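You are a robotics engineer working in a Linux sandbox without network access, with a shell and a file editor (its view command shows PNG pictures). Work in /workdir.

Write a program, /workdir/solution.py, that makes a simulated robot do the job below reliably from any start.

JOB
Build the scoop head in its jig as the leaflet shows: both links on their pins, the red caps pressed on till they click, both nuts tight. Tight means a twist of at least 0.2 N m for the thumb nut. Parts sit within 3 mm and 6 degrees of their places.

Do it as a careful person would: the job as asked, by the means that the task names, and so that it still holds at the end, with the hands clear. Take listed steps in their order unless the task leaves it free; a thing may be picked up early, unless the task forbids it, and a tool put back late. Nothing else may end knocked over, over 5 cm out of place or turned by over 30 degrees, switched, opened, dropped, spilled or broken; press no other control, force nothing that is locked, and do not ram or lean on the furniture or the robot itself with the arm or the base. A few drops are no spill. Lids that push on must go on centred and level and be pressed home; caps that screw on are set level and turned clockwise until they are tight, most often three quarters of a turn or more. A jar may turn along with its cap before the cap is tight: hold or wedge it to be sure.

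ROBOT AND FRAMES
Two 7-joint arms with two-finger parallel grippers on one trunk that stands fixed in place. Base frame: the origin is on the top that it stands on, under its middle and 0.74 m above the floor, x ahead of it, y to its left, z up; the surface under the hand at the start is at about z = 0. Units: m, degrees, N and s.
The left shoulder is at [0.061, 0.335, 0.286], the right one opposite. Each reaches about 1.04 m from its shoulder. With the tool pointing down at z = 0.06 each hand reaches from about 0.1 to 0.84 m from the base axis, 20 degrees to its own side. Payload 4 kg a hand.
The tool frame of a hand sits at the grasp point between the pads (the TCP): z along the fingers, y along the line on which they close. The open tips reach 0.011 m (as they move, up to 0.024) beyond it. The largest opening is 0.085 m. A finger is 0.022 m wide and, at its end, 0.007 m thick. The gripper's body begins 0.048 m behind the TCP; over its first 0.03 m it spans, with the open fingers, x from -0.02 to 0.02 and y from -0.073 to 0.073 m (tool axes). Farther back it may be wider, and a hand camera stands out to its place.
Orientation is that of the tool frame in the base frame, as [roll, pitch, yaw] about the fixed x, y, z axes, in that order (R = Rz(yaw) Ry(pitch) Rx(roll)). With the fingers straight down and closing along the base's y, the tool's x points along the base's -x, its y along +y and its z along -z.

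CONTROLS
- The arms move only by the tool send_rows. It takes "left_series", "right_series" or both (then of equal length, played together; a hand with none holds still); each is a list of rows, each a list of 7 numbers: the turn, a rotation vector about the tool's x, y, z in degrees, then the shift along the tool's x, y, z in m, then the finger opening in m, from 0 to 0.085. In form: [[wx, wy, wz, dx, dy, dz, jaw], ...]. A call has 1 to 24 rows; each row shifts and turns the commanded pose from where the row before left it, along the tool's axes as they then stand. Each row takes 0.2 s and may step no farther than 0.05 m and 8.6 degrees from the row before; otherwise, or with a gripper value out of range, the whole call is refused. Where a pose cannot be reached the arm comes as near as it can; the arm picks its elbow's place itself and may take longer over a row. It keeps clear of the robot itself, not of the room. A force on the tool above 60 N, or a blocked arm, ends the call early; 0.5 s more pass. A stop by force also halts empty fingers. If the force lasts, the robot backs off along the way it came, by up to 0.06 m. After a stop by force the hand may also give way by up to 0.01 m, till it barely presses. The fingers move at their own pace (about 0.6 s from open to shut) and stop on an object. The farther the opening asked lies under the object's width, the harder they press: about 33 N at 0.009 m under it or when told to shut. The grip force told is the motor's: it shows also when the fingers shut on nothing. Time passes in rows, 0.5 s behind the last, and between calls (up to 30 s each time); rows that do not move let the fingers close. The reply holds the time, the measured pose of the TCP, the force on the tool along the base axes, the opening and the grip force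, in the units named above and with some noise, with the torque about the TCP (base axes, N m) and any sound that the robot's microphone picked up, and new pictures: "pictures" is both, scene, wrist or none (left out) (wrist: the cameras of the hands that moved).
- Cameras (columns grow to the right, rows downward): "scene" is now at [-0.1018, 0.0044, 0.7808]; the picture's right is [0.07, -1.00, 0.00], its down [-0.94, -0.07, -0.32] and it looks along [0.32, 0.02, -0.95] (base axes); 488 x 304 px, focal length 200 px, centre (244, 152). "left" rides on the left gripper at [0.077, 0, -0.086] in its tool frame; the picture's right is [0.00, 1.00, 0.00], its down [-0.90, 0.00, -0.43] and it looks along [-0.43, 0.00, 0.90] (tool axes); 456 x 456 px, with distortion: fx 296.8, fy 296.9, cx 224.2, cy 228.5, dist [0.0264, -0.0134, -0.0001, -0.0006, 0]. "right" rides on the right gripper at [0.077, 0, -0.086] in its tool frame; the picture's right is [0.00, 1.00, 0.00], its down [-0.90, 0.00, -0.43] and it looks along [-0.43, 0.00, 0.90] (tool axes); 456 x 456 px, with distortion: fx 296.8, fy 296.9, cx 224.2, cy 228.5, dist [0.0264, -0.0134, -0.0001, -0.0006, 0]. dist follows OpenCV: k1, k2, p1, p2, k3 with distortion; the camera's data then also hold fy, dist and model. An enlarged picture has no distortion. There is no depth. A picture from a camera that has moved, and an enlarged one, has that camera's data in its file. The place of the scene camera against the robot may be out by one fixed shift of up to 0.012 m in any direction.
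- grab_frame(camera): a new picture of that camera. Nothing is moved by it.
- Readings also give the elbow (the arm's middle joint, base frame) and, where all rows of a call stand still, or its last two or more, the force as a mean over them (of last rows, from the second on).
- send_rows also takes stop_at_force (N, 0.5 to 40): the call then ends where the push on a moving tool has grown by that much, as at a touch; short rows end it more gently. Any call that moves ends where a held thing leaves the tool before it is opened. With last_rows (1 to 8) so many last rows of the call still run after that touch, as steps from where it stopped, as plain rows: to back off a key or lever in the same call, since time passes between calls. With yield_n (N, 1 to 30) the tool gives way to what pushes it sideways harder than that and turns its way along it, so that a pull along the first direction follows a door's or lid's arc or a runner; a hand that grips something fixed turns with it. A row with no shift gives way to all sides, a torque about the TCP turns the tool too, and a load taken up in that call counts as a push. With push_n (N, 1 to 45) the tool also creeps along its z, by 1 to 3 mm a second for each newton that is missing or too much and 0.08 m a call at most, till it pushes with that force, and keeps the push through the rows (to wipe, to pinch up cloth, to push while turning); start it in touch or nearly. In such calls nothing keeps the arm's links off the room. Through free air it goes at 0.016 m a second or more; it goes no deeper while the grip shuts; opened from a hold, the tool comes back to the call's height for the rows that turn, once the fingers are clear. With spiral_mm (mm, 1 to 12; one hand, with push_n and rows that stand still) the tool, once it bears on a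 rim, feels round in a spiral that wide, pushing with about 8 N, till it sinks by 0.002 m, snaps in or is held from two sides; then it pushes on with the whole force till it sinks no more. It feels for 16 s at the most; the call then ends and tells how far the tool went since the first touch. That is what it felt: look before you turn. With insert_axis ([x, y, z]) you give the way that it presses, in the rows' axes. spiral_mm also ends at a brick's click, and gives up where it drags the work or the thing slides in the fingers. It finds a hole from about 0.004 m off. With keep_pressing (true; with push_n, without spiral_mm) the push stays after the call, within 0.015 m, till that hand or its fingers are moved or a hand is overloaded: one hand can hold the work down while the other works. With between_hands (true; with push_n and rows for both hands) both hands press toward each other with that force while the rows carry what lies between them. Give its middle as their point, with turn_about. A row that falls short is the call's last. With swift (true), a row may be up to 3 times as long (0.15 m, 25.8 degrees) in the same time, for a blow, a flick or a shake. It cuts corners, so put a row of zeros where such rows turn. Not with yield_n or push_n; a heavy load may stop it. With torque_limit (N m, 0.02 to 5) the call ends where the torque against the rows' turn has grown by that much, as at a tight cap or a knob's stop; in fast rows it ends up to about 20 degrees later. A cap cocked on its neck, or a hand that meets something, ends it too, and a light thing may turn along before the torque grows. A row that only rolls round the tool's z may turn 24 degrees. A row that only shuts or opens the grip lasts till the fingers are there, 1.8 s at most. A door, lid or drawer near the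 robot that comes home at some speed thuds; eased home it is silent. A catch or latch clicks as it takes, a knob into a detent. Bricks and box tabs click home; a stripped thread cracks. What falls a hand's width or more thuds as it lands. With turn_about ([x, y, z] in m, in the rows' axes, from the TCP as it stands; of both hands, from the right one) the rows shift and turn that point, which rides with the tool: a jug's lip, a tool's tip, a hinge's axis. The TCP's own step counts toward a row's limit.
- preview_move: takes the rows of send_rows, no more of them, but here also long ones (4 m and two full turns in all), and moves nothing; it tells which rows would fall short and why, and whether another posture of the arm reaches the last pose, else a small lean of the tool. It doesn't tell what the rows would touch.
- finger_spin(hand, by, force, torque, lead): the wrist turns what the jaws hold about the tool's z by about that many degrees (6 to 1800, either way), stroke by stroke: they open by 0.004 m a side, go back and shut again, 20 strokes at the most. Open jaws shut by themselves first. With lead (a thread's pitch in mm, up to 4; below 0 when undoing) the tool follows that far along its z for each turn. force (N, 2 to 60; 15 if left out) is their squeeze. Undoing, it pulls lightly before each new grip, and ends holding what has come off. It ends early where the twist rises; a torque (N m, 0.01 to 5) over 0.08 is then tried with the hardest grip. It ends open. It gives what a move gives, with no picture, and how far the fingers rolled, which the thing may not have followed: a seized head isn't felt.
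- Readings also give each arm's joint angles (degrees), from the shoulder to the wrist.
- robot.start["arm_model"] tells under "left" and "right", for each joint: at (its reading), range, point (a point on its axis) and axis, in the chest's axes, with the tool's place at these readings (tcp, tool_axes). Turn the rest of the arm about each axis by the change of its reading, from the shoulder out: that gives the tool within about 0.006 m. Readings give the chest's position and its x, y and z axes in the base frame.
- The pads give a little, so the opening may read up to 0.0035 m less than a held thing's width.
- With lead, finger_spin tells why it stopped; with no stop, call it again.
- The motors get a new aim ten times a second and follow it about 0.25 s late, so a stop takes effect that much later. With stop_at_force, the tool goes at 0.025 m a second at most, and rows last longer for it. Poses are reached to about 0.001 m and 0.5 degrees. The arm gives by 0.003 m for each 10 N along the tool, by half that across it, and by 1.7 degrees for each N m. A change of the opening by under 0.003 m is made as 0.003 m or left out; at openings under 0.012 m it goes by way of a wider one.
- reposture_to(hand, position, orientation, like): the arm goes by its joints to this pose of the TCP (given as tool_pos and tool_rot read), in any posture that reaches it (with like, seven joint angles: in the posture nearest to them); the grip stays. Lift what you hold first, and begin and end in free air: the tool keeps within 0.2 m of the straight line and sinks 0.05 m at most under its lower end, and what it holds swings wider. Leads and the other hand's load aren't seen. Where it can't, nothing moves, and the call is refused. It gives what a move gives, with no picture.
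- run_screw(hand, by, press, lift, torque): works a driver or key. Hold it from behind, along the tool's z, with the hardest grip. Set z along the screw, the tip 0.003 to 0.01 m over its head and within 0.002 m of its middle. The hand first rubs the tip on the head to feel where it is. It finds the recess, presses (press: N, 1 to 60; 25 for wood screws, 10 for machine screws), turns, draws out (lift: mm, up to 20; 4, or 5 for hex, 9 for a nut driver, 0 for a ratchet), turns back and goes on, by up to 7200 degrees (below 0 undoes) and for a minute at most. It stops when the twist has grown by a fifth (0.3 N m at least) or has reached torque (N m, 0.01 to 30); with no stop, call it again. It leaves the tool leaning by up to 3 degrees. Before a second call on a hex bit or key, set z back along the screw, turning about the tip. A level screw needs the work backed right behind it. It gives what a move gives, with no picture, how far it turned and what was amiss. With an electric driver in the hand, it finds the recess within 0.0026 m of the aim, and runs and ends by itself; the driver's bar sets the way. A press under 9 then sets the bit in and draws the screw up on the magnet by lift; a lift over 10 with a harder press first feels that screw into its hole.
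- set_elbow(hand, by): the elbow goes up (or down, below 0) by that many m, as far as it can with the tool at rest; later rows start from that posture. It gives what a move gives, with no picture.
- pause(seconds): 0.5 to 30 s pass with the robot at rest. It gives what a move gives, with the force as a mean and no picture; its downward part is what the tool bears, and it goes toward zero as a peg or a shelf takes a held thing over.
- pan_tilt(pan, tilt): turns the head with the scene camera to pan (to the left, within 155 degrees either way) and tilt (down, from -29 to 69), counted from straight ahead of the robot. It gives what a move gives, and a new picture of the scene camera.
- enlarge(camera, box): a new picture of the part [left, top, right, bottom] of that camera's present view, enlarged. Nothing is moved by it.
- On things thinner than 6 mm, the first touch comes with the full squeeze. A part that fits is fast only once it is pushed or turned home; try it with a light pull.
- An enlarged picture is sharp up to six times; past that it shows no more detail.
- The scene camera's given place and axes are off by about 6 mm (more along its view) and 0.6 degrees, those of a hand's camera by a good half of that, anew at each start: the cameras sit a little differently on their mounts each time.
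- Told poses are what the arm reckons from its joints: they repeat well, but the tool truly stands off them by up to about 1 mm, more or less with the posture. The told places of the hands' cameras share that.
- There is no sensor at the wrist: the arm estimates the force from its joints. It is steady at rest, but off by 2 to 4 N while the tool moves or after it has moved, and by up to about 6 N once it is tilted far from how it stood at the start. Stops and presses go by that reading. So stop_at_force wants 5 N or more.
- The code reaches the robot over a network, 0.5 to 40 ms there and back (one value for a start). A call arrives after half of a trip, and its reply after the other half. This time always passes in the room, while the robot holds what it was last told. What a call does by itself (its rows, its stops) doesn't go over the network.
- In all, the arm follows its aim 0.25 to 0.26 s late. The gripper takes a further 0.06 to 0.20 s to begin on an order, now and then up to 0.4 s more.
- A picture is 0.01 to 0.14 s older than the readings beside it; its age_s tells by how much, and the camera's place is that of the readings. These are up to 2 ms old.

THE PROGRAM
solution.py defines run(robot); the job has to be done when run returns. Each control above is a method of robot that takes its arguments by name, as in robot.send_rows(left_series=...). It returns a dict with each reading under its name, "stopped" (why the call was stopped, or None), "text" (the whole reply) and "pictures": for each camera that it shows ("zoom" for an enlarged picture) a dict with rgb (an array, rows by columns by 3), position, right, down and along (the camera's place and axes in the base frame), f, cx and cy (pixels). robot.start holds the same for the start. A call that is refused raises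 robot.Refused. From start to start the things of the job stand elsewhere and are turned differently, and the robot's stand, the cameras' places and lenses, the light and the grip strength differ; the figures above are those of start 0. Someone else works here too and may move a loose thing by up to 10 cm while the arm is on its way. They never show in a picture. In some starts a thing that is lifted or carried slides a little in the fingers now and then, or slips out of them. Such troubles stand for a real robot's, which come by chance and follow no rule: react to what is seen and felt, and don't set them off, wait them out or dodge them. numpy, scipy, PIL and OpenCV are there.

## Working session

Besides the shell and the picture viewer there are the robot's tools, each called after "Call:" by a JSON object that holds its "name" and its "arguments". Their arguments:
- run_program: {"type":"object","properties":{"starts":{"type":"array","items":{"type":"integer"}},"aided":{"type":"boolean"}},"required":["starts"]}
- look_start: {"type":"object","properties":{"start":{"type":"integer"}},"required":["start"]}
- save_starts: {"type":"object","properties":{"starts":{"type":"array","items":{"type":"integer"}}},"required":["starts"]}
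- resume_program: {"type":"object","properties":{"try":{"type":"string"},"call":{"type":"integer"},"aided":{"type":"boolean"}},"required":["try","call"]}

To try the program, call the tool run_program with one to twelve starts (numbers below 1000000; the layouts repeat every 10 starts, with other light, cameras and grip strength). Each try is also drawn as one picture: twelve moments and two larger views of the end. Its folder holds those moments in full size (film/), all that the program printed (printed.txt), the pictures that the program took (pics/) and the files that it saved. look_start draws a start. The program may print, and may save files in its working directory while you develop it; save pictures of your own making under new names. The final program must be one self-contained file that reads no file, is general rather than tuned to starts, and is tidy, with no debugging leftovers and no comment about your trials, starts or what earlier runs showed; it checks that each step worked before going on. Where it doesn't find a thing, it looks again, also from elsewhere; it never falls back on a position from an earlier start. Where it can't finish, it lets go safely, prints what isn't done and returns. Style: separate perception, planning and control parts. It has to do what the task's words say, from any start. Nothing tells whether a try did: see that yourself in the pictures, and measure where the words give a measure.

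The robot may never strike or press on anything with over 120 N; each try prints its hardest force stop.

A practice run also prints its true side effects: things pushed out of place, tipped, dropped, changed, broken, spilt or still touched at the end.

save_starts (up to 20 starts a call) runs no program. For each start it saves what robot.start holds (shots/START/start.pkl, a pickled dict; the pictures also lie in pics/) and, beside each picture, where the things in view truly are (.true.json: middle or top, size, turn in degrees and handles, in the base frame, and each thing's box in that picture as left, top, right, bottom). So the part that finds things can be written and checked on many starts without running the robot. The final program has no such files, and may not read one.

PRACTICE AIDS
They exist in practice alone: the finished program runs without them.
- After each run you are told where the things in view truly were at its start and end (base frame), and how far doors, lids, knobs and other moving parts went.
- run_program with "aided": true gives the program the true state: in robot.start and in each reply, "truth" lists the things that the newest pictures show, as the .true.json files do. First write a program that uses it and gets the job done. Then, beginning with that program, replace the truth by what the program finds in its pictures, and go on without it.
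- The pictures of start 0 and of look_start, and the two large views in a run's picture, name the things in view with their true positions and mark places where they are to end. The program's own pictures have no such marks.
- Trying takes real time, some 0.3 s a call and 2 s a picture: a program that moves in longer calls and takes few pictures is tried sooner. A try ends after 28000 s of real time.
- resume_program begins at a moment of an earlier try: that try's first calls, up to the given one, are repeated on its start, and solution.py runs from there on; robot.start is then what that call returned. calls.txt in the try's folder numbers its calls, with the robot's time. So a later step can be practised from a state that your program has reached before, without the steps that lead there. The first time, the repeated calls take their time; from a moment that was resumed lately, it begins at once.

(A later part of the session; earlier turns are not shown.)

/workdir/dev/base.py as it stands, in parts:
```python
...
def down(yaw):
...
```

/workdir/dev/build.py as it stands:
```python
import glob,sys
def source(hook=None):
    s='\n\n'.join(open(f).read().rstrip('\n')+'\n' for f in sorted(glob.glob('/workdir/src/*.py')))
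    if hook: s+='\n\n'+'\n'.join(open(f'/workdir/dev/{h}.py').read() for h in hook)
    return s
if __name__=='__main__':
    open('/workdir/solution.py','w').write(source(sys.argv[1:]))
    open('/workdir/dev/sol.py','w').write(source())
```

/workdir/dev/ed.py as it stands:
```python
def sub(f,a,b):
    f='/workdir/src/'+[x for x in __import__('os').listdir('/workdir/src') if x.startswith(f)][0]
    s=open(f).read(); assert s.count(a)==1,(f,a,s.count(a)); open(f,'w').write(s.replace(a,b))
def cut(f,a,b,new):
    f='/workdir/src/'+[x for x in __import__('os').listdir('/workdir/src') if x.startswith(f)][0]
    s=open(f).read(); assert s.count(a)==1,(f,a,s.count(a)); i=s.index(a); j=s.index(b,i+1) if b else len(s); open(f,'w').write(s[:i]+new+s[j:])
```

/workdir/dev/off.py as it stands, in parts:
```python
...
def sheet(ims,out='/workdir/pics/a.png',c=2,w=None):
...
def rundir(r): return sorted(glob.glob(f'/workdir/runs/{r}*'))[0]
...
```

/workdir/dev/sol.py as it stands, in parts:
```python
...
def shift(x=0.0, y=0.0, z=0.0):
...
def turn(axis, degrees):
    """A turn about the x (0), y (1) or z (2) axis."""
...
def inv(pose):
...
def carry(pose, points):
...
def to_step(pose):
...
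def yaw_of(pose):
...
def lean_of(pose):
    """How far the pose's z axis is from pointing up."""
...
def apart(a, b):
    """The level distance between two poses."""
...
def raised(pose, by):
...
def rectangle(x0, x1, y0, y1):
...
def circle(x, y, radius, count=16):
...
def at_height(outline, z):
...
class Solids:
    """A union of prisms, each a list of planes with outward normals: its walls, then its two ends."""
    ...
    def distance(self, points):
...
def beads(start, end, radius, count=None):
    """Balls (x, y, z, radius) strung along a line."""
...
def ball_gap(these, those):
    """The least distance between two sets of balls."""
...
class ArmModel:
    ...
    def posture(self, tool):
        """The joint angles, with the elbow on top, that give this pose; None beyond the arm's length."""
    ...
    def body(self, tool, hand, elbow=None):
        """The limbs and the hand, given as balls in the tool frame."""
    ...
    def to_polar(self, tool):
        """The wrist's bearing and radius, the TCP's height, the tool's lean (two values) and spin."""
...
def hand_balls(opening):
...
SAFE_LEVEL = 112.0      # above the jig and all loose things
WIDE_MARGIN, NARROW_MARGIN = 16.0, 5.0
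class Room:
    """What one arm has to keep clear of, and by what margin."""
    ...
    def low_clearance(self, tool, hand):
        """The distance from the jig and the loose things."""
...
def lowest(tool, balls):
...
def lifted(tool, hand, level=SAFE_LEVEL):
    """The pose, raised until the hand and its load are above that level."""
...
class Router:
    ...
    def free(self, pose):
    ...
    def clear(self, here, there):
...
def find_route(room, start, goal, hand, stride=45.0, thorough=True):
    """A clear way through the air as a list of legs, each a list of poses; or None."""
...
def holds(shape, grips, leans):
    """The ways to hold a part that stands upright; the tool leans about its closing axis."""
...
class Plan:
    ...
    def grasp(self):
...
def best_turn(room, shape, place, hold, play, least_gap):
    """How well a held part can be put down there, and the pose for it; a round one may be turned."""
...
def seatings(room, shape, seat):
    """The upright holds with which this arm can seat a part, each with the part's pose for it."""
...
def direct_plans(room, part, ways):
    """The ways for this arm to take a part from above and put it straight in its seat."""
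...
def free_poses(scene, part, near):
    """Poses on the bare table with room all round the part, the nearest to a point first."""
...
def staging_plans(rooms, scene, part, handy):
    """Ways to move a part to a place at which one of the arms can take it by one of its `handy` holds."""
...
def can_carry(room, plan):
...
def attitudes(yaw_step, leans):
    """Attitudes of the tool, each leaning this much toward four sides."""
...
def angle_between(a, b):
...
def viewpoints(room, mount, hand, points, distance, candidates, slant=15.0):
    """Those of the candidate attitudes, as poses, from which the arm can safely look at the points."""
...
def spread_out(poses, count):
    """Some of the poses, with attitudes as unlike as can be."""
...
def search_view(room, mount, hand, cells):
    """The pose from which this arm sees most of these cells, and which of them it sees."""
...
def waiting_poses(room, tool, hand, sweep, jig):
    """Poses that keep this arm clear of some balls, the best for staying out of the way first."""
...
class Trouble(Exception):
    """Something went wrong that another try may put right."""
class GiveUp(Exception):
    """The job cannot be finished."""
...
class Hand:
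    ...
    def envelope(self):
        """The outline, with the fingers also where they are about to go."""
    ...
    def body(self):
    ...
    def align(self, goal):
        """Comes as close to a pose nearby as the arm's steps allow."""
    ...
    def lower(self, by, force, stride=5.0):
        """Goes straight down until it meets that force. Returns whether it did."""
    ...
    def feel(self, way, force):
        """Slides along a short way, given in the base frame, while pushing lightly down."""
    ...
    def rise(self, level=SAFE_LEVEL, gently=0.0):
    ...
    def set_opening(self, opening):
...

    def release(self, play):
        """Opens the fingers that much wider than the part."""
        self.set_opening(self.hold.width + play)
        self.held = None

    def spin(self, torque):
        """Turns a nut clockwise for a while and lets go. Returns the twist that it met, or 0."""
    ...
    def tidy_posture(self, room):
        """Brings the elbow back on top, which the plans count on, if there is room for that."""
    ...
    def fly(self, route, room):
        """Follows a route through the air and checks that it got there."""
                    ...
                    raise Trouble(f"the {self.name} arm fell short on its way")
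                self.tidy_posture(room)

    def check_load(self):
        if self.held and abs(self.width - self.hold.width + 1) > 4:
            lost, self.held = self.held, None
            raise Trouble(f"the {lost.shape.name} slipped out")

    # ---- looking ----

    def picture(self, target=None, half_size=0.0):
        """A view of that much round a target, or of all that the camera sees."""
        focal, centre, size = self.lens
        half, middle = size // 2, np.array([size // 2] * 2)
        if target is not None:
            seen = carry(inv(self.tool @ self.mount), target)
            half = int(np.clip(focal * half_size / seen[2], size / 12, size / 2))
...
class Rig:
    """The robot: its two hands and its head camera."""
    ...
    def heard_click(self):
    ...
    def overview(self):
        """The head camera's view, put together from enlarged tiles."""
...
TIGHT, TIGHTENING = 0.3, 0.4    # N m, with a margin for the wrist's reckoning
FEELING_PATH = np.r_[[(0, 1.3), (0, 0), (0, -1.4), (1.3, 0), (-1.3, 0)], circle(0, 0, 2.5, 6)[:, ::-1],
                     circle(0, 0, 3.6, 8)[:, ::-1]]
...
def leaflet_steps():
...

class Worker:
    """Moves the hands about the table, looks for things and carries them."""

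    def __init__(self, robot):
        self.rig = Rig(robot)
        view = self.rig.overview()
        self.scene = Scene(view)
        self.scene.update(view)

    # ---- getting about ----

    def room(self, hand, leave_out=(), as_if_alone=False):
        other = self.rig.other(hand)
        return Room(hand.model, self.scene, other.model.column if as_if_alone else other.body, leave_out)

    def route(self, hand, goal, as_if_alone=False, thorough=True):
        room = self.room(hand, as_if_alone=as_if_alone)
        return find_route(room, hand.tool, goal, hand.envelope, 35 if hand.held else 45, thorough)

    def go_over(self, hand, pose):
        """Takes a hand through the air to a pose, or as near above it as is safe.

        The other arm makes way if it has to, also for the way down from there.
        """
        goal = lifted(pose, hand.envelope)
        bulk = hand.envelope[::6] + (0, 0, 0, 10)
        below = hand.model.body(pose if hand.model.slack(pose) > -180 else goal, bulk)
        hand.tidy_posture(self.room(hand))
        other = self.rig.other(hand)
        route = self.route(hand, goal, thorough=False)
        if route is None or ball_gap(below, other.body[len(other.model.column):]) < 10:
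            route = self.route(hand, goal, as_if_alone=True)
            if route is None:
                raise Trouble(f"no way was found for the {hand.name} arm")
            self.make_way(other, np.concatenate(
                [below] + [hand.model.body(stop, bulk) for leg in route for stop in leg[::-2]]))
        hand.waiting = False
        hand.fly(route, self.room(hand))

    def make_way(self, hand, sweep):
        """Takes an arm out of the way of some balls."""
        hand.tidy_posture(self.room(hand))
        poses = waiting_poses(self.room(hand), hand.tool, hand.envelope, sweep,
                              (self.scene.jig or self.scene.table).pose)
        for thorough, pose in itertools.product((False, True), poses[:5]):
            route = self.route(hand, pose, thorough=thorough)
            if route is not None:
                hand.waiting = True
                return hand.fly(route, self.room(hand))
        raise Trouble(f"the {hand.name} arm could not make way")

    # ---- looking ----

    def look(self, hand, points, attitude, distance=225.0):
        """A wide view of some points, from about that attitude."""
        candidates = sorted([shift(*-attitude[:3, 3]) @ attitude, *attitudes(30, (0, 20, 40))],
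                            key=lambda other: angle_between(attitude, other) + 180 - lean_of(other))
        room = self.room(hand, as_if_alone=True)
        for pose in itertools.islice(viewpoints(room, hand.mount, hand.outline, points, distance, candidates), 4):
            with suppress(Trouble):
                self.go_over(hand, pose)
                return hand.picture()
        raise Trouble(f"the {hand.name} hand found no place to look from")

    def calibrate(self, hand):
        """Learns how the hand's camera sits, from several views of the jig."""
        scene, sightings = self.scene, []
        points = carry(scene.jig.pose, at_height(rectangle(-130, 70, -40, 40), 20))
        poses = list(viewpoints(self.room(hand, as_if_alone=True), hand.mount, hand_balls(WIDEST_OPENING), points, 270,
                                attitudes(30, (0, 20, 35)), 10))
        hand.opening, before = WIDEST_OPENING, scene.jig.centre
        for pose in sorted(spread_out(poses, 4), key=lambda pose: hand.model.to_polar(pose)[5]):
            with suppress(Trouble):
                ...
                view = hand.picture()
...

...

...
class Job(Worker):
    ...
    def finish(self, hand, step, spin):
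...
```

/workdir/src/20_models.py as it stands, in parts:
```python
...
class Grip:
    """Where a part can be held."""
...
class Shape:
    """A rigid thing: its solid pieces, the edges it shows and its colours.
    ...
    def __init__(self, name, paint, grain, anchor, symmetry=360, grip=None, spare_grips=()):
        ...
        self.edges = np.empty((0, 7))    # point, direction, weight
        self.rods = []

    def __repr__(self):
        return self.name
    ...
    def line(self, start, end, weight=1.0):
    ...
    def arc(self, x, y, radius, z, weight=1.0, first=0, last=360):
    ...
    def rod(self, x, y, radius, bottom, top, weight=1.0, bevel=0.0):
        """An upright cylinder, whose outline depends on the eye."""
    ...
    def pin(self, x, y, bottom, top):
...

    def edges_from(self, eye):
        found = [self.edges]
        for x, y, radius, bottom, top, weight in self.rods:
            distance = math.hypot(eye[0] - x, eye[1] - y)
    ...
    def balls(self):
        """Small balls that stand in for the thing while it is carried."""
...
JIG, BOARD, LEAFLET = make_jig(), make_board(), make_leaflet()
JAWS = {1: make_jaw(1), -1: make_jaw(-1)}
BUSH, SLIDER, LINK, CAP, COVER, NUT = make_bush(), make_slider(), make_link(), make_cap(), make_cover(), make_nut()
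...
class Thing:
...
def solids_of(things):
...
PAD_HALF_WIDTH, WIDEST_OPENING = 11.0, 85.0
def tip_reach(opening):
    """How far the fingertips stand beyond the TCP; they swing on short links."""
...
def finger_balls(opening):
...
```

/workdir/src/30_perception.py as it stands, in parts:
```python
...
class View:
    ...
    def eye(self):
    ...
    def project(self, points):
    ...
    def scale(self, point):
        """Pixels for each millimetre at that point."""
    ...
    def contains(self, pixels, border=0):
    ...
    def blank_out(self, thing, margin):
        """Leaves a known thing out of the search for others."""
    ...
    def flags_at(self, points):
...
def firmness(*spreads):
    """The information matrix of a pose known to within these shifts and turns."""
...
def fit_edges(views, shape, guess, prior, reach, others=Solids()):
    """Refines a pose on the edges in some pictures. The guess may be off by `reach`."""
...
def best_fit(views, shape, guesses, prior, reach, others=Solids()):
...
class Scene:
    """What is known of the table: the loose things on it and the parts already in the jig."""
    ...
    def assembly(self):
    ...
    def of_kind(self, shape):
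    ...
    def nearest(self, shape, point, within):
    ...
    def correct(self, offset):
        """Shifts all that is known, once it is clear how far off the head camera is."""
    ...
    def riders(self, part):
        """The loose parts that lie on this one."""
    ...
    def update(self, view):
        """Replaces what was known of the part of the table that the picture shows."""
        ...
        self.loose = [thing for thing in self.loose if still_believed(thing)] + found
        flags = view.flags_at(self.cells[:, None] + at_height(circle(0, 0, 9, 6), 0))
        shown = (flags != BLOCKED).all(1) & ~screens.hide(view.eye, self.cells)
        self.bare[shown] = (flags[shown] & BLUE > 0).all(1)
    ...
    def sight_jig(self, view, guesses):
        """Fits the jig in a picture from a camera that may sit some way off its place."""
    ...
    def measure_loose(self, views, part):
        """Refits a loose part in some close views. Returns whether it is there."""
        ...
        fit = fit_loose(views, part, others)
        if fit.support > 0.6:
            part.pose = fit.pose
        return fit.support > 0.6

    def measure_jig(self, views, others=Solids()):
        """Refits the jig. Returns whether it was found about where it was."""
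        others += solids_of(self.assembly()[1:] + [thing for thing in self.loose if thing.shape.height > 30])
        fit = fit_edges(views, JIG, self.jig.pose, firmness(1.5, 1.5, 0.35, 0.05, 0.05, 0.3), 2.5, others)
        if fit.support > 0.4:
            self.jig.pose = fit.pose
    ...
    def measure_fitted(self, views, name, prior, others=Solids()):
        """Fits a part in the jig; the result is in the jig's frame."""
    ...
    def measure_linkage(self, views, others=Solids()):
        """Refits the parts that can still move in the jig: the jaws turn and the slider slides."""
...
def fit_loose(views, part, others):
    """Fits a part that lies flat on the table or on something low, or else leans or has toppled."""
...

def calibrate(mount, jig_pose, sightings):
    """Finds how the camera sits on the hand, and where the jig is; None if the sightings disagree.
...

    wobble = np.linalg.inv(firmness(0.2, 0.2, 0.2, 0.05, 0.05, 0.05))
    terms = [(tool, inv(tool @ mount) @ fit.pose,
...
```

```bash
cd /workdir/dev; cat > _e.py <<'EOF'
from ed import *
cut('70','class Worker:',None,'''class Worker:
    """Moves the hands about the table, looks for things and carries them."""

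    def __init__(self, robot):
        self.rig = Rig(robot)
        view = self.rig.overview()
        self.scene = Scene(view)
        self.scene.update(view)
        self.margin = WIDE_MARGIN

    # ---- getting about ----

    def room(self, hand, leave_out=(), as_if_alone=False):
        other = self.rig.other(hand)
        return Room(hand.model, self.scene, other.model.column if as_if_alone else other.body, self.margin, leave_out)

    def route(self, hand, goal, as_if_alone=False, thorough=True):
        room = self.room(hand, as_if_alone=as_if_alone)
        return find_route(room, hand.tool, goal, hand.envelope, 35 if hand.held else 45, thorough)

    def go_over(self, hand, pose, sight=np.empty((0, 4))):
        """Takes a hand through the air to a pose, or as near above it as is safe.

        The other arm makes way if it has to, also for the way down from there and for a line of sight.
        """
        other, goal = self.rig.other(hand), lifted(pose, hand.envelope)
        if hand.model.posture(pose) is None or hand.model.posture(goal) is None:
            raise Trouble(f"the {hand.name} arm does not reach that far")
        bulk = hand.envelope[::6] + (0, 0, 0, 10)
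        needed = np.r_[hand.model.body(pose, bulk), sight]
        in_the_way = ball_gap(needed, other.body[len(other.model.column):]) < 10
        hand.tidy_posture(self.room(hand))
        route = None if in_the_way else self.route(hand, goal, thorough=False)
        if route is None and (route := self.route(hand, goal, as_if_alone=True)) is not None:
            sweep = np.concatenate([needed] + [hand.model.body(stop, bulk) for leg in route for stop in leg[::-2]])
            if not self.make_way(other, sweep):
                route = self.route(hand, goal) if not in_the_way or self.make_way(other, needed) else None
        if route is None:
            raise Trouble(f"no way was found for the {hand.name} arm")
        hand.waiting = False
        hand.fly(route, self.room(hand))

    def make_way(self, hand, sweep):
        """Takes an arm out of the way of some balls. Returns whether it could."""
        hand.tidy_posture(self.room(hand))
        poses = waiting_poses(self.room(hand), hand.tool, hand.envelope, sweep,
                              (self.scene.jig or self.scene.table).pose)
        for thorough, pose in itertools.product((False, True), poses[:5]):
            route = self.route(hand, pose, thorough=thorough)
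            if route is not None:
                hand.waiting = True
                hand.fly(route, self.room(hand))
                return True
        return False

    # ---- looking ----

    def look(self, hand, thing, attitude, distance=225.0):
        """A wide view of a thing, from about that attitude."""
        points = carry(thing.pose, thing.shape.marks[::5])
        candidates = sorted([shift(*-attitude[:3, 3]) @ attitude, *attitudes(30, (0, 20, 40))],
                            key=lambda other: angle_between(attitude, other) + 180 - lean_of(other))
        for as_if_alone, choice in ((False, candidates[:10]), (True, candidates), (False, candidates[10:])):
            room = self.room(hand, as_if_alone=as_if_alone)
            for pose in itertools.islice(viewpoints(room, hand.mount, hand.outline, points, distance, choice), 3):
                with suppress(Trouble):
                    self.go_over(hand, pose, beads((pose @ hand.mount)[:3, 3], thing.centre, 20))
                    return hand.picture()
        raise Trouble(f"the {hand.name} hand found no place from which to see the {thing.shape.name}")

    def calibrate(self, hand):
        """Learns how the hand's camera sits, from several views of the jig."""
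        scene, sightings = self.scene, []
        points = carry(scene.jig.pose, at_height(rectangle(-130, 70, -40, 40), 20))
        poses = list(viewpoints(self.room(hand, as_if_alone=True), hand.mount, hand_balls(WIDEST_OPENING), points, 270,
                                attitudes(30, (0, 20, 35)), 10))
        hand.opening = WIDEST_OPENING
        for pose in sorted(spread_out(poses, 4), key=lambda pose: hand.model.to_polar(pose)[5]):
            with suppress(Trouble):
                self.go_over(hand, pose, beads((pose @ hand.mount)[:3, 3], scene.jig.centre, 40))
                fit = scene.sight_jig(hand.picture(), [fit.pose for _, fit in sightings[-1:]])
                if fit.support > 0.6:
                    sightings.append((hand.tool.copy(), fit))
        result = calibrate(hand.mount, sightings) if len(sightings) > 1 else None
        if result is None:
            scene.jig = scene.jig if sightings else None
            raise Trouble(f"the {hand.name} camera did not find the jig")
        before = scene.jig.centre
        hand.mount, scene.jig.pose = result
        hand.calibrated = True
        if not self.rig.head_offset.any():
            self.rig.head_offset = (scene.jig.centre - before) * (1, 1, 0)
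            scene.correct(self.rig.head_offset)

    def look_over(self, found):
        """Looks at the parts of the table that do not count as seen, until `found()`."""
        scene = self.scene
        hidden = solids_of(scene.assembly()[:1] + [scene.leaflet] * bool(scene.leaflet))
        scene.seen |= hidden.distance(scene.cells + (0, 0, 5)) < 10
        while not found() and not scene.seen.all():
            cells = np.flatnonzero(~scene.seen)
            options = [(hand, *search_view(self.room(hand, as_if_alone=True), hand.mount, hand.outline,
                                           scene.cells[cells])) for hand in self.rig.hands]
            hand, pose, seen = max(options, key=lambda option: option[2].sum())
            if seen.sum() < 3:
                break
            scene.seen[cells[seen]] = True
            with suppress(Trouble):
                self.go_over(hand, pose, beads((pose @ hand.mount)[:3, 3], scene.cells[cells[seen]].mean(0), 50))
                scene.update(hand.picture())

    def search(self, shape):
        """Finds a thing of this kind: where none has looked yet, where the table is not bare, or anywhere."""
        scene = self.scene

        def found():
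            return scene.jig if shape is JIG else scene.of_kind(shape)

        self.look_over(found)
        if not found():
            scene.update(self.rig.overview())
            scene.seen &= scene.bare
            self.look_over(found)
        if not found():
            scene.decoys.clear()
            scene.seen[:] = False
            self.look_over(found)
        if not found():
            raise GiveUp(f"the {shape.name} is nowhere to be seen")
        return found()

    def look_at_part(self, hand, plan):
        """Finds the plan's part again from close by. Returns it, and the views that show how it lies."""
        scene, part, views = self.scene, plan.part, []
        for side in (0, 50, -50, 100):
            scene.update(self.look(hand, part, turn(2, side) @ plan.grasp))
            before, part = part, scene.nearest(part.shape, part.centre, 150) or part
            moved = math.dist(part.centre, before.centre)
            if moved < 50:
                views = [hand.picture(part.centre, part.shape.radius + 14)] + views * int(moved < 8)
                if not scene.measure_loose(views, part):
                    views = []
                elif len(views) > 1 or lean_of(part.pose) < 3:
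                    return part, views
        scene.dismiss(part)
        raise Trouble(f"the {part.shape.name} is not where it seemed to be")

    def look_at_load(self, hand):
        """Measures how the part lies in the fingers. Returns the view, and whether it showed the part."""
        held = hand.held
        view = hand.picture(hand.load.centre, held.shape.radius + 14)
        fit = fit_held(view, held, hand.tool)
        if fit.support > 0.55:
            held.pose = inv(hand.tool) @ fit.pose
        return view, fit.support > 0.55

    # ---- choosing ----

    def plans(self, parts, seat, favourite):
        """Hands with plans to get one of these parts to the seat, then to better places; the best first."""
        hands, shape = self.rig.hands, parts[0].shape
        hand_of = {hand.model: hand for hand in hands}

        def effort(plan):
            hand = hand_of[plan.arm]
            spins = [hand.model.to_polar(pose)[5] for pose in (hand.tool, plan.grasp, plan.delivery)]
            return (abs(np.diff(spins)).sum() / 20 + apart(plan.grasp, shift(*hand.model.shoulder)) / 60
                    + 8 * hand.waiting + 8 * (not hand.calibrated) - 30 * (hand is favourite) - plan.merit)

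        rooms = {part: [self.room(hand, [part], True) for hand in hands] for part in parts}
        if seat is None:
            handy = [list(holds(shape, [shape.grip], [0]))] * len(hands)
        else:
            ways = [seatings(self.room(hand, parts, True), shape, self.scene.jig.pose @ seat) for hand in hands]
            handy = [sorted((hold for hold, _ in way), key=lambda hold: hold.cost) for way in ways]
            direct = [plan for part in parts for room, way in zip(rooms[part], ways)
                      for plan in direct_plans(room, part, way)]
            for plan in sorted(direct, key=effort)[:4]:
                yield hand_of[plan.arm], plan
        for part in sorted(parts, key=lambda part: part.toppled):
            for plan in sorted(staging_plans(rooms[part], self.scene, part, handy), key=effort):
                yield hand_of[plan.arm], plan

    def choose(self, parts, seat, favourite=None):
        """The best plan that can be carried out; the margins are narrowed only if there is none."""
        for self.margin in (WIDE_MARGIN, NARROW_MARGIN):
            for hand, plan in itertools.islice(self.plans(parts, seat, favourite), 16):
                if can_carry(self.room(hand, [plan.part], True), plan):
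                    return hand, plan
        raise Trouble(f"no way was found to take the {parts[0].shape.name}")

    # ---- handling ----

    def pick(self, hand, plan, views):
        scene, part, shape, planned = self.scene, plan.part, plan.part.shape, plan.grasp
        over = carry(part.pose, shape.corners)[:, 2].max() + 10 - lowest(planned, finger_balls(plan.opening))
        hand.opening = plan.opening
        self.go_over(hand, planned)
        hand.line(raised(planned, over), 20)
        view = hand.picture(part.centre, shape.radius + 12)
        if not (scene.measure_loose([view], part) and scene.measure_loose([view] + views, part)
                and math.dist(plan.grasp[:3, 3], planned[:3, 3]) < 9 and angle_between(plan.grasp, planned) < 12):
            raise Trouble(f"the {shape.name} does not lie as it did")
        hand.align(raised(plan.grasp, over))
        if hand.lower(hand.tool[2, 3] - plan.grasp[2, 3], 8):
            raise Trouble(f"the fingers met something at the {shape.name}")
        hand.take(shape, plan.hold, plan.grasp)
        scene.loose.remove(part)
        hand.rise(gently=8)
        hand.check_load()

    def put_down(self, hand, pose):
        """Sets the held part on the table, after a look whether the place is still free."""
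        held = hand.held
        self.go_over(hand, pose @ inv(held.pose))
        view = hand.picture()
        self.look_at_load(hand)
        view.blank_out(hand.load, 4)
        self.scene.update(view)
        goal = pose @ inv(held.pose)
        if self.room(hand).low_clearance(goal, hand.outline) < 5:
            raise Trouble(f"the place for the {held.shape.name} is taken")
        hand.line(raised(goal, 25), 20)
        if hand.lower(17, 8):
            raise Trouble(f"the {held.shape.name} met something on its way down")
        hand.lower(11, 6, 1.5)
        self.scene.loose.append(Thing(held.shape, pose))
        hand.release(8)
        hand.rise(gently=16)

    def lay_aside(self, hand):
        """Puts the held part down at some free place."""
        room, load = self.room(hand, as_if_alone=True), hand.load
        turns = (best_turn(room, load.shape, place, hand.hold, 8, 1)
                 for place in free_poses(self.scene, load, load.centre))
        for goal in itertools.islice((goal for ease, goal in turns if ease > 5), 0, 40, 8):
            with suppress(Trouble):
                self.put_down(hand, goal)
            if not hand.held:
                return
            hand.rise()

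    def fetch(self, shape, seat):
        """Gets a part of this kind into a hand that can seat it. Returns the hand and its plan.

        What lies on top of the part is moved first.
        """
        scene = self.scene
        for _ in range(8):
            parts = self.search(shape)
            bare = [part for part in parts if not scene.riders(part)]
            parts, goal = (bare, seat) if bare else (scene.riders(parts[0])[:1], None)
            hand, plan = self.choose(parts, goal)
            if not hand.calibrated:
                self.calibrate(hand)
            part, views = self.look_at_part(hand, plan)
            if scene.riders(part):
                continue
            taker, plan = self.choose([part], goal, hand)
            if taker is hand:
                self.pick(hand, plan, views)
                if plan.direct:
                    return hand, plan
                self.put_down(hand, plan.goal)
        raise Trouble(f"the {shape.name} could not be brought to the jig")


class Job(Worker):
    """The steps of the leaflet."""

    def __init__(self, robot):
        super().__init__(robot)
        self.last_hold = None       # the hand that put the last part in, and where it let go

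    # ---- getting a part over its pins ----

    def landing(self, step, spin=0.0):
        """The pose in the jig that a part is lowered to; a round part may be turned as is handy."""
        return shift(*step.short) @ step.seat(self.scene.fitted) @ turn(2, 0 if step.shape.symmetry else spin)

    def aim(self, hand, step, spin):
        """Looks at the jig and the held part. Returns the tool's pose with the part lowered."""
        scene, held = self.scene, hand.held
        landing = self.landing(step, spin)
        aside = shift(y=14 * np.sign(landing[1, 3]) * (step.shape is LINK))
        self.go_over(hand, scene.jig.pose @ landing @ aside @ inv(held.pose))
        wide = hand.picture()
        close, shown = self.look_at_load(hand)
        if not shown or abs(to_step(hand.hold.pose @ held.pose)[3:]).max() > 10:
            raise Trouble(f"the {held.shape.name} lies askew in the fingers")
        if not scene.measure_jig([wide, close], hand.load.solids):
            hand.calibrated = False
            raise Trouble("the jig is not where it was")
        if step.shape in (LINK, CAP):
            scene.measure_linkage([wide, close], hand.load.solids)
        return scene.jig.pose @ self.landing(step, spin) @ inv(held.pose)

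    def slide_on(self, hand, step, goal):
        """Lowers the part over its pins, feeling for them where it catches. Returns whether it is down."""
        def height():
            return hand.tool[2, 3] - goal[2, 3]

        hand.lower(height() + 3 * step.rests, 8, 3)
        for way in np.diff(FEELING_PATH, axis=0, prepend=0):
            before = height()
            if before < 2:
                break
            hand.feel(self.scene.jig.pose[:3, :2] @ way, 6)
            if 2 < height() < before - 1.5:
                hand.lower(height() + 3 * step.rests, 12, 3)
        hand.check_load()
        return height() < 2

    def insert(self, hand, step, spin):
        for _ in range(3):
            goal = self.aim(hand, step, spin)
            hand.line(lifted(goal, hand.outline), 20)
            hand.align(raised(goal, step.entry - self.landing(step)[2, 3] + 3))
            if self.slide_on(hand, step, goal):
                return
            hand.rise(gently=6)
        raise Trouble(f"the {step.name} did not go on")

    # ---- bringing it home ----

    def press(self, hand, step, force):
        """Pushes on a part with the fingertips, one on each side of any pin. Returns its height above its seat."""
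        opening = 0.0 if step.shape in (CAP, LINK) else 9.0
        hand.set_opening(opening)
        top = (self.scene.jig.pose @ step.seat(self.scene.fitted))[2, 3] + step.shape.grip.top + tip_reach(opening)
        hand.lower(hand.tool[2, 3] - top + 1 + force / 4, force, 3)
        return hand.tool[2, 3] - top

    def let_go(self, hand, step):
        hand.release(6)

    def push_forward(self, hand, step):
        """Moves the slider along its slots until it stops against the bushes."""
        jig = self.scene.jig.pose
        hand.line(raised(hand.tool, 1))
        hand.line(jig @ shift(9) @ inv(jig) @ hand.tool, 1.5, stop_at_force=7)
        hand.release(6)

    def press_down(self, hand, step):
        """Lets go of a jaw that leaves the fingers no room, and pushes it the rest of the way."""
        hand.release(3)
        hand.line(raised(hand.tool, step.shape.grip.depth + 4), 5)
        self.press(hand, step, 10)

    def snap_on(self, hand, step):
        """Presses a cap until it is heard to click."""
        for _ in range(3):
            if not self.rig.heard_click():
                hand.lower(5, 12, 1.5)
        hand.release(6)

    def screw_down(self, hand, step):
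        """Turns a nut down its stud until it is tight."""
        hand.line(raised(hand.tool, 1))
        if not any(hand.spin(TIGHTENING) >= TIGHT for _ in range(8)):
            raise GiveUp(f"the {step.name} did not get tight")

    def put_in(self, hand, step, spin):
        self.rig.sounds.clear()
        self.insert(hand, step, spin)
        self.last_hold = hand, hand.tool.copy()
        step.finish(self, hand, step)
        self.scene.fitted[step.name] = Thing(step.shape, step.seat(self.scene.fitted))
        hand.rise(gently=16)

    # ---- checking it ----

    def seen_in_place(self, hand, step):
        scene = self.scene
        seat, attitude = step.seat(scene.fitted), hand.tool
        for side in (0, 50, -50):
            with suppress(Trouble):
                view = self.look(hand, Thing(step.shape, scene.jig.pose @ seat), turn(2, side) @ attitude, 170)
                scene.measure_jig([view])
                scene.measure_linkage([view])
                fit = scene.measure_fitted([view], step.name, firmness(1, 1, 1, 0.3, 0.3, 1))
                if fit.support > 0.55 and apart(fit.pose, seat) < 2.5 and abs(fit.pose[2, 3] - seat[2, 3]) < 2:
                    return True
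        return False

    def check(self, step):
        """Makes sure by sight, or else by a push, that a part is home. If it is not, it counts as loose again."""
        scene, (hand, pose) = self.scene, self.last_hold
        if (step.shape is not CAP or self.rig.heard_click()) and self.seen_in_place(hand, step):
            return
        self.go_over(hand, pose)
        height = self.press(hand, step, 30 if step.shape is CAP else 12)
        hand.rise(gently=8)
        if abs(height) > 2:
            part = scene.fitted.pop(step.name)
            if height > 0:
                scene.loose.append(Thing(part.shape, raised(scene.jig.pose @ part.pose, height)))
            raise Trouble(f"the {step.name} is not in its place")

    # ---- the whole job ----

    def do(self, step):
        self.search(JIG)
        if any(hand.held for hand in self.rig.hands):
            raise Trouble("a hand is not free")
        if step.name not in self.scene.fitted:
            hand, plan = self.fetch(step.shape, self.landing(step))
            self.put_in(hand, step, yaw_of(inv(self.scene.jig.pose) @ plan.goal))
        self.check(step)

    def recover(self):
        """Brings the hands up into free air, with nothing in them."""
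        for hand in self.rig.hands:
            with suppress(Trouble):
                hand.rise(gently=8 * (lowest(hand.tool, hand.outline) < SAFE_LEVEL - 5))
                if hand.held:
                    self.lay_aside(hand)

    def stand_back(self):
        """Takes both arms away from the middle of the table, so that neither is in the other's way."""
        for hand in self.rig.hands:
            with suppress(Trouble):
                self.make_way(hand, beads((100, 0, 300), (600, 0, 300), 120))

    def persist(self, step):
        """Tries a step until it has worked."""
        for attempt in range(10):
            try:
                self.margin = WIDE_MARGIN if attempt < 4 else NARROW_MARGIN
                return self.do(step)
            except Trouble as trouble:
                print(f"{step.name}: {trouble}")
                self.recover()
                if attempt % 3 == 2:
                    self.stand_back()
        raise GiveUp(f"the {step.name} could not be put in")

    def run(self):
        steps = leaflet_steps()
        try:
            while steps:
                self.persist(steps[0])
                steps.pop(0)
            print("The scoop head is built.")
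        except Exception as reason:
            print(f"Stopped: {reason}. Not done: {', '.join(step.name for step in steps)}.")
            self.recover()
        for hand in self.rig.hands:
            with suppress(Trouble):
                hand.rise(180)


def run(robot):
    Job(robot).run()
''')
sub('60','''    def release(self, play):''','''    def take(self, shape, hold, grasp):
        """Shuts the fingers on a part; `grasp` is where the tool would stand for exactly that hold."""
        opening = self.opening
        self.set_opening(0)
        if abs(self.width - hold.width + 1) > 3:
            self.set_opening(opening)
            raise Trouble(f"the fingers did not get the {shape.name}")
        x, _, z = (inv(self.tool) @ grasp)[:3, 3]
        self.held, self.hold = Thing(shape, shift(x, 0, z) @ inv(hold.pose)), hold

    def release(self, play):''')
cut('60','    def check_load(self):','    # ---- looking','''    def check_load(self):
        if self.held and self.width < 1.5:
            lost, self.held = self.held, None
            raise Trouble(f"the {lost.shape.name} slipped out")
        if self.held and abs(self.width - self.hold.width + 1) > 4:
            self.hold = replace(self.hold, width=self.width + 1)
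            raise Trouble(f"the {self.held.shape.name} shifted in the fingers")

''')
sub('30','''def calibrate(mount, jig_pose, sightings):''','''def fit_held(view, held, tool):
    """Fits a part in the fingers; they fix it along their closing line, but it may have slid between them."""
    shape = held.shape
    swing = 3 if shape in JAWS.values() else 0.5 if shape.symmetry else 0.1
    fit = fit_edges([view], shape, tool @ held.pose, firmness(1.5, 0.5, 0.8, 0.3, 0.7, swing), 2)
    if fit.support > 0.75:
        return fit
    slides = itertools.product((-5, 0, 5), (-3, 0, 4), (-8, 0, 8))
    guesses = [tool @ shift(x, 0, z + 20) @ turn(1, tilt) @ shift(z=-20) @ held.pose for x, z, tilt in slides]
    slid = best_fit([view], shape, guesses, firmness(3, 0.5, 2, 0.3, 4, 2 * swing), 3)
    return slid if slid.support > fit.support + 0.12 else fit


def calibrate(mount, sightings):''')
sub('30','''    wobble = np.linalg.inv(''','''    jig_pose = sightings[0][1].pose
    wobble = np.linalg.inv(''')
sub('30','''        if fit.support > 0.6:
            part.pose = fit.pose
        return fit.support > 0.6
''','''        if fit.support > 0.6:
            part.pose = fit.pose
            self.loose = [thing for thing in self.loose if thing is not part] + [part]
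        return fit.support > 0.6

    def dismiss(self, part):
        self.loose = [thing for thing in self.loose if thing is not part]
        self.decoys.append(part)
''')
sub('30','''        flags = view.flags_at(self.cells[:, None] + at_height(circle(0, 0, 9, 6), 0))
''','''        flags = view.flags_at(self.cells[:, None] + at_height(np.r_[circle(0, 0, 9, 8), [(0, 0)]], 0))
''')
EOF
python3 _e.py; python3 build.py; python3 -c "import sol"; ls /workdir/runs/024_start37/st | grep -n -i cap | head -30; grep -n 'cap' /workdir/runs/024_start37/log.txt | grep fit | head -20 | cut -c1-200
```

```text
152:0374_job_left_cap.pkl
155:0379_fit_cap.pkl
157:0387_job_left_cap.pkl
159:0393_fit_cap.pkl
161:0400_held_left_cap.pkl
163:0403_fit_cap.pkl
169:0414_fit_cap.pkl
174:0414_job_right_cap.pkl
184:0445_fit_cap.pkl
187:0453_fit_cap.pkl
190:0464_fit_cap.pkl
192:0472_held_right_cap.pkl
194:0475_fit_cap.pkl
201:0502_fit_cap.pkl
208:0531_fit_cap.pkl
215:0558_fit_cap.pkl
217:0564_job_right_cap.pkl
219:0569_fit_cap.pkl
221:0575_held_right_cap.pkl
223:0578_fit_cap.pkl
230:0607_fit_cap.pkl
237:0634_fit_cap.pkl
244:0661_fit_cap.pkl
246:0667_job_right_cap.pkl
248:0672_fit_cap.pkl
250:0680_job_right_cap.pkl
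528:[379 671s t=507]     fit cap [376, 379] (260.4,150.7,1.0 yaw 0.0 lean 0.0) d [ 0.01 -0.14  0.98 -0.   -0.01  0.  ] sup 0.49
529:[379 671s t=507]     fit cap [376, 379] (260.7,149.1,8.1 yaw 0.0 lean 0.0) d [-0.16  0.25  0.13 -0.   -0.    0.  ] sup 0.47
552:[393 693s t=524]     fit cap [390, 393] (457.5,-492.1,0.3 yaw -0.0 lean 0.0) d [ 0.21 -0.1   0.34  0.   -0.    0.  ] sup 0.92
553:[393 693s t=524]     fit cap [390, 393] (456.8,-492.9,2.5 yaw -0.0 lean 0.0) d [ 0.67  0.91 -5.51  0.01 -0.01 -0.  ] sup 0.9
565:[403 712s t=534]     fit cap [403] (265.3,-244.4,111.6 yaw -90.3 lean 0.2) d [-0.18  0.37 -0.26  0.12  0.03 -0.  ] sup 0.91
585:[414 735s t=545]     fit cap [414] (263.2,-246.3,70.3 yaw -90.2 lean 0.1) d [ 0.44 -0.54  0.72  0.01  0.06  0.  ] sup 0.89
624:[445 813s t=605]     fit cap [442, 445] (260.2,151.0,0.9 yaw -0.0 lean 0.0) d [ 0.36 -0.2   0.91  0.   -0.01  0.  ] sup 0.42
625:[445 813s t=605]     fit cap [442, 445] (260.5,149.2,7.6 yaw -0.0 lean 0.0) d [ 0.68  0.3  -0.4   0.   -0.   -0.  ] sup 0.33
634:[453 826s t=613]     fit cap [453] (251.3,-7.6,112.5 yaw -74.8 lean 0.2) d [-0.73  0.53  0.32 -0.09 -0.01 -0.  ] sup 0.45
653:[464 840s t=626]     fit cap [461, 464] (248.3,-9.8,0.3 yaw -0.0 lean 0.0) d [-0.06 -0.01  0.34  0.   -0.    0.  ] sup 0.61
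654:[464 840s t=626]     fit cap [461, 464] (248.8,-11.5,6.9 yaw -0.0 lean 0.0) d [-0.17  0.32 -1.12  0.   -0.   -0.  ] sup 0.6
667:[475 855s t=636]     fit cap [475] (190.5,-245.8,112.0 yaw -90.4 lean 0.2) d [-1.32  0.23  0.2   0.08  0.34 -0.  ] sup 0.44
700:[502 913s t=659]     fit cap [502] (191.7,-247.0,112.0 yaw -89.9 lean 0.4) d [-0.02  0.18  0.14  0.01 -0.4  -0.  ] sup 0.52
735:[531 960s t=684]     fit cap [531] (190.7,-245.0,112.2 yaw -89.9 lean 0.8) d [ 0.01  0.29 -0.04 -0.28 -0.31 -0.  ] sup 0.62
770:[558 1000s t=708]     fit cap [558] (108.9,-165.8,111.9 yaw -60.1 lean 0.5) d [-0.09 -0.05 -0.13 -0.23 -0.17  0.  ] sup 0.62
790:[569 1012s t=720]     fit cap [566, 569] (108.8,-167.6,0.1 yaw 0.0 lean 0.0) d [-0.11 -0.31  0.06 -0.    0.   -0.  ] sup 0.55
791:[569 1012s t=720]     fit cap [566, 569] (109.9,-169.3,6.6 yaw 0.0 lean 0.0) d [-0.03 -0.22 -1.39 -0.    0.01  0.  ] sup 0.48
802:[578 1023s t=729]     fit cap [578] (191.1,-244.4,111.2 yaw -89.7 lean 0.7) d [-0.44  0.35  0.35  0.02 -0.53  0.  ] sup 0.37
837:[607 1076s t=754]     fit cap [607] (190.4,-245.0,110.6 yaw -89.7 lean 0.8) d [-0.07  0.35 -0.2  -0.21 -0.2  -0.  ] sup 0.52
870:[634 1117s t=777]     fit cap [634] (190.0,-245.2,111.3 yaw -90.3 lean 0.4) d [-0.03 -0.01 -0.02 -0.26 -0.35 -0.  ] sup 0.61
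```

```bash
cd /workdir/dev; cat > _t.py <<'EOF'
from off import *
ims=[]
for r,n,p in [('024_start37',379,(260.4,150.7,7)),('024_start37',376,(260.4,150.7,7)),('024_start37',445,(260.4,150.7,7)),('024_start37',464,(248.3,-9.8,7)),('024_start37',569,(108.8,-167.6,7)),('024_start37',393,(457.5,-492.1,7)),('024_start37',403,(265.3,-244.4,118)),('024_start37',578,(191.1,-244.4,118))]:
    v=view(r,n);u=v.project(np.array(p));s=v.scale(np.array(p))*16
    M=np.array([[200/s,0,200-u[0]*200/s],[0,200/s,200-u[1]*200/s]])
    im=cv2.warpAffine(v.rgb,M,(400,400),flags=cv2.INTER_CUBIC);ims.append(im)
sheet(ims,c=4)
EOF
python3 _t.py
```

```text
(no output)
```

View /workdir/pics/a.png

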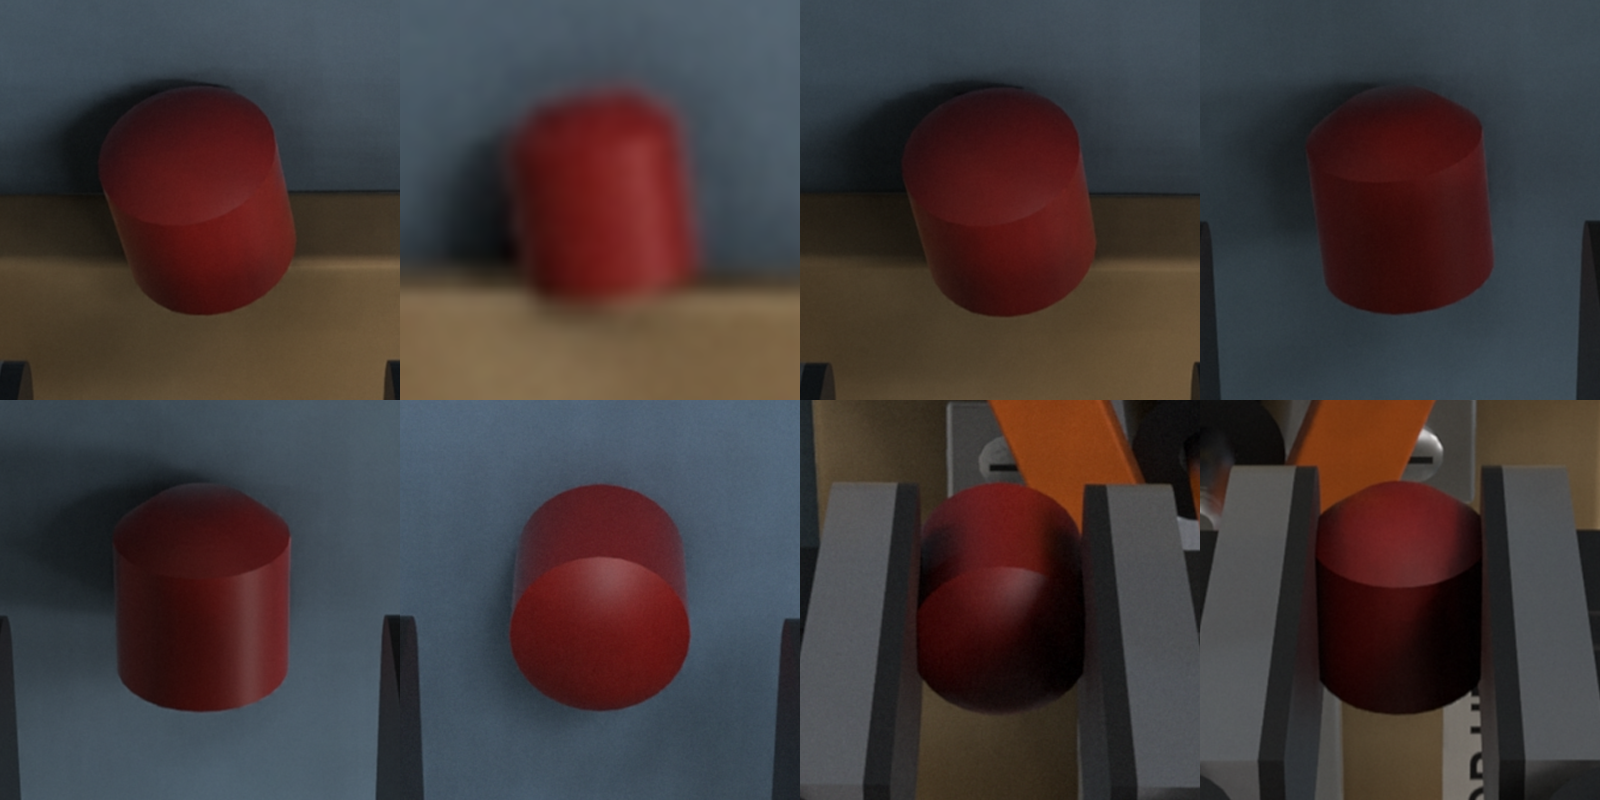

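```bash
cd /workdir; python3 - <<'EOF'
import json,glob
for f in sorted(glob.glob('shots/[0-9]/pics/*scene*.true.json')):
    d=json.load(open(f))
    L=d if isinstance(d,list) else d.get('things',d)
    for t in L:
        if 'cap' in t.get('name','') or ('nut' in t.get('name','') and '3' in f.split('/')[1]): print(f.split('/')[1],{k:v for k,v in t.items() if k!='box'})
EOF
```

```text
0 {'name': 'pin cap', 'centre': [0.336, 0.169, 0.007], 'size': [0.014, 0.014, 0.014], 'yaw': -156.0, 'tilt': 0, 'foot_top_z': [0.0, 0.015]}
0 {'name': 'pin cap', 'centre': [0.236, -0.092, 0.015], 'size': [0.014, 0.014, 0.014], 'yaw': 13.0, 'tilt': 0, 'foot_top_z': [0.008, 0.023]}
1 {'name': 'pin cap', 'centre': [0.139, -0.594, 0.007], 'size': [0.014, 0.014, 0.014], 'yaw': 149.0, 'tilt': 0, 'foot_top_z': [0.0, 0.015]}
2 {'name': 'pin cap', 'centre': [0.483, 0.167, 0.007], 'size': [0.014, 0.014, 0.014], 'yaw': -125.0, 'tilt': 0, 'foot_top_z': [0.0, 0.015]}
3 {'name': 'pin cap', 'centre': [0.749, 0.018, 0.007], 'size': [0.014, 0.014, 0.014], 'yaw': -41.0, 'tilt': 0, 'foot_top_z': [0.0, 0.015]}
3 {'name': 'thumb nut', 'centre': [0.662, 0.051, 0.009], 'size': [0.027, 0.027, 0.018], 'yaw': 161.0, 'tilt': 0, 'foot_top_z': [0.0, 0.018]}
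4 {'name': 'pin cap', 'centre': [0.305, 0.088, 0.007], 'size': [0.014, 0.014, 0.014], 'yaw': -5.0, 'tilt': 0, 'foot_top_z': [0.0, 0.015]}
5 {'name': 'pin cap', 'centre': [0.35, -0.335, 0.007], 'size': [0.014, 0.014, 0.014], 'yaw': -122.0, 'tilt': 0, 'foot_top_z': [0.0, 0.015]}
6 {'name': 'pin cap', 'centre': [0.665, -0.251, 0.007], 'size': [0.014, 0.014, 0.014], 'yaw': -30.0, 'tilt': 0, 'foot_top_z': [0.0, 0.015]}
7 {'name': 'pin cap', 'centre': [0.458, -0.492, 0.007], 'size': [0.014, 0.014, 0.014], 'yaw': -134.0, 'tilt': 0, 'foot_top_z': [0.0, 0.015]}
8 {'name': 'pin cap', 'centre': [0.325, -0.369, 0.007], 'size': [0.014, 0.014, 0.014], 'yaw': -42.0, 'tilt': 0, 'foot_top_z': [0.0, 0.015]}
9 {'name': 'pin cap', 'centre': [0.325, 0.335, 0.007], 'size': [0.014, 0.014, 0.014], 'yaw': 81.0, 'tilt': 0, 'foot_top_z': [0.0, 0.015]}
9 {'name': 'pin cap', 'centre': [0.435, -0.212, 0.007], 'size': [0.014, 0.014, 0.014], 'yaw': -172.0, 'tilt': 0, 'foot_top_z': [0.0, 0.015]}
```

```bash
cd /workdir/dev; cat > _e.py <<'EOF'
from ed import *
sub('20','''        self.rods = []

''','''        self.rods, self.domes = [], []

''')
sub('20','''    def edges_from(self, eye):
        found = [self.edges]
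''','''    def dome(self, radius, bottom, top, weight=1.0):
        """The top slice of a ball about the z axis, whose outline depends on the eye."""
        ball = (radius ** 2 + (top - bottom) ** 2) / (2 * (top - bottom))
        self.corners = np.r_[self.corners, [(0, 0, top)]]
        self.domes.append((np.array([0, 0, top - ball]), ball, bottom, weight))

    def edges_from(self, eye):
        found = [self.edges]
        for middle, radius, bottom, weight in self.domes:
            across, ring = np.linalg.svd((eye - middle)[None])[2][1:], circle(0, 0, 1, 60)
            points = middle + radius * ring @ across
            samples = np.c_[points, ring[:, ::-1] * (-1, 1) @ across, np.full(len(ring), weight)]
            found.append(samples[points[:, 2] > bottom + 0.3])
''')
EOF
python3 _e.py; python3 build.py; cat > _t.py <<'EOF'
from off import *
def mk(H,T):
    shape = Shape("cap", RED, 2, (0, 0, 8), 0, Grip([(0, 0)], 14.5, 11.5, 14.0))
    shape.rod(0, 0, 7, 0, H);shape.dome(7,H,T,1.5)
    shape.arc(0, 0, 7, H);shape.arc(0, 0, 7, 0, 0.5)
    return shape
L=[('024_start37',379,(260.4,150.7,7)),('024_start37',464,(248.3,-9.8,7)),('024_start37',569,(108.8,-167.6,7)),('024_start37',393,(457.5,-492.1,7))]
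for H,T in [(11.5,14.5),(12,14.5),(11,14.5),(12,15),(12,15.5),(12,16),(11.5,15.5)]:
    sh=mk(H,T);out=[]
    for r,n,p in L:
        v=view(r,n);t=Thing(sh,shift(p[0],p[1],0));f=fit_loose([v],t,Solids())
        out.append(f'{f.support:.2f} lean {lean_of(f.pose):.0f} z {carry(f.pose,(0,0,7))[2]:.1f} h {math.degrees(math.atan2(f.pose[1,2],f.pose[0,2])):.0f}')
    print(H,T,out)
EOF
python3 _t.py
```

```text
11.5 14.5 ['0.97 lean 89 z 7.6 h 114', '0.97 lean 89 z 7.1 h 110', '0.95 lean 89 z 7.4 h 120', '0.98 lean 0 z 7.3 h 54']
12 14.5 ['0.99 lean 90 z 6.8 h 114', '0.97 lean 90 z 6.0 h 110', '0.97 lean 90 z 5.9 h 120', '0.99 lean 0 z 6.7 h -127']
11 14.5 ['0.93 lean 87 z 8.2 h 114', '0.86 lean 90 z 5.9 h -70', '0.86 lean 90 z 5.5 h -60', '0.94 lean 0 z 11.2 h 48']
12 15 ['0.99 lean 90 z 6.8 h 114', '0.98 lean 91 z 6.0 h 110', '0.97 lean 91 z 6.0 h 120', '0.99 lean 0 z 6.7 h -129']
12 15.5 ['0.99 lean 90 z 6.8 h 114', '0.96 lean 90 z 5.5 h -70', '0.95 lean 90 z 5.6 h -60', '0.99 lean 0 z 6.7 h -128']
12 16 ['0.99 lean 90 z 6.8 h 114', '0.92 lean 91 z 4.2 h -70', '0.88 lean 92 z 4.3 h -60', '0.99 lean 0 z 6.7 h -124']
11.5 15.5 ['0.97 lean 89 z 7.6 h 114', '0.88 lean 93 z 6.2 h -70', '0.89 lean 93 z 6.0 h -60', '0.98 lean 0 z 7.3 h 53']
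```

```bash
cd /workdir/dev; cat > _t.py <<'EOF'
from off import *
ims=[]
for f in sorted(glob.glob(rundir('024_start37')+'/st/*_view.pkl')):
    n=int(os.path.basename(f)[:4]);v=view('024_start37',n)
    p,h=((260.4,150.7,7),114) if n<447 else ((248.3,-9.8,7),110) if n<466 else ((108.8,-167.6,7),120)
    p=np.array(p);u=v.project(p);ax=np.array([np.cos(np.radians(h)),np.sin(np.radians(h)),0]);ray=(v.eye-p)/np.linalg.norm(v.eye-p)
    if v.contains(u,5) and ray@ax<-0.1:
        print(n,round(ray@ax,2),round(v.scale(p),1))
        s=v.scale(p)*16;M=np.array([[100/s,0,100-u[0]*100/s],[0,100/s,100-u[1]*100/s]])
        ims.append(cv2.warpAffine(v.rgb,M,(200,200),flags=cv2.INTER_CUBIC))
sheet(ims[:12],c=6)
EOF
python3 _t.py
```

```text
23 -0.75 0.8
40 -0.95 0.4
93 -0.8 0.4
128 -0.78 0.7
139 -0.58 1.0
142 -0.77 2.3
173 -0.67 1.0
183 -0.75 0.8
193 -0.73 0.9
246 -0.71 0.9
255 -0.69 0.9
325 -0.85 0.4
349 -0.41 0.8
374 -0.73 0.8
376 -0.24 1.3
379 -0.77 10.4
416 -0.82 0.6
432 -0.91 0.5
440 -0.5 0.8
442 -0.25 1.3
445 -0.77 10.4
452 -0.53 1.4
461 -0.25 1.3
464 -0.51 10.4
474 -0.62 1.1
501 -0.62 1.1
530 -0.62 1.1
557 -0.34 1.3
566 -0.25 1.3
569 -0.51 10.5
577 -0.62 1.1
606 -0.62 1.1
633 -0.62 1.1
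660 -0.21 1.4
669 -0.1 1.4
687 -0.13 1.0
707 -0.75 0.6
714 -0.57 0.9
728 -0.52 0.5
```

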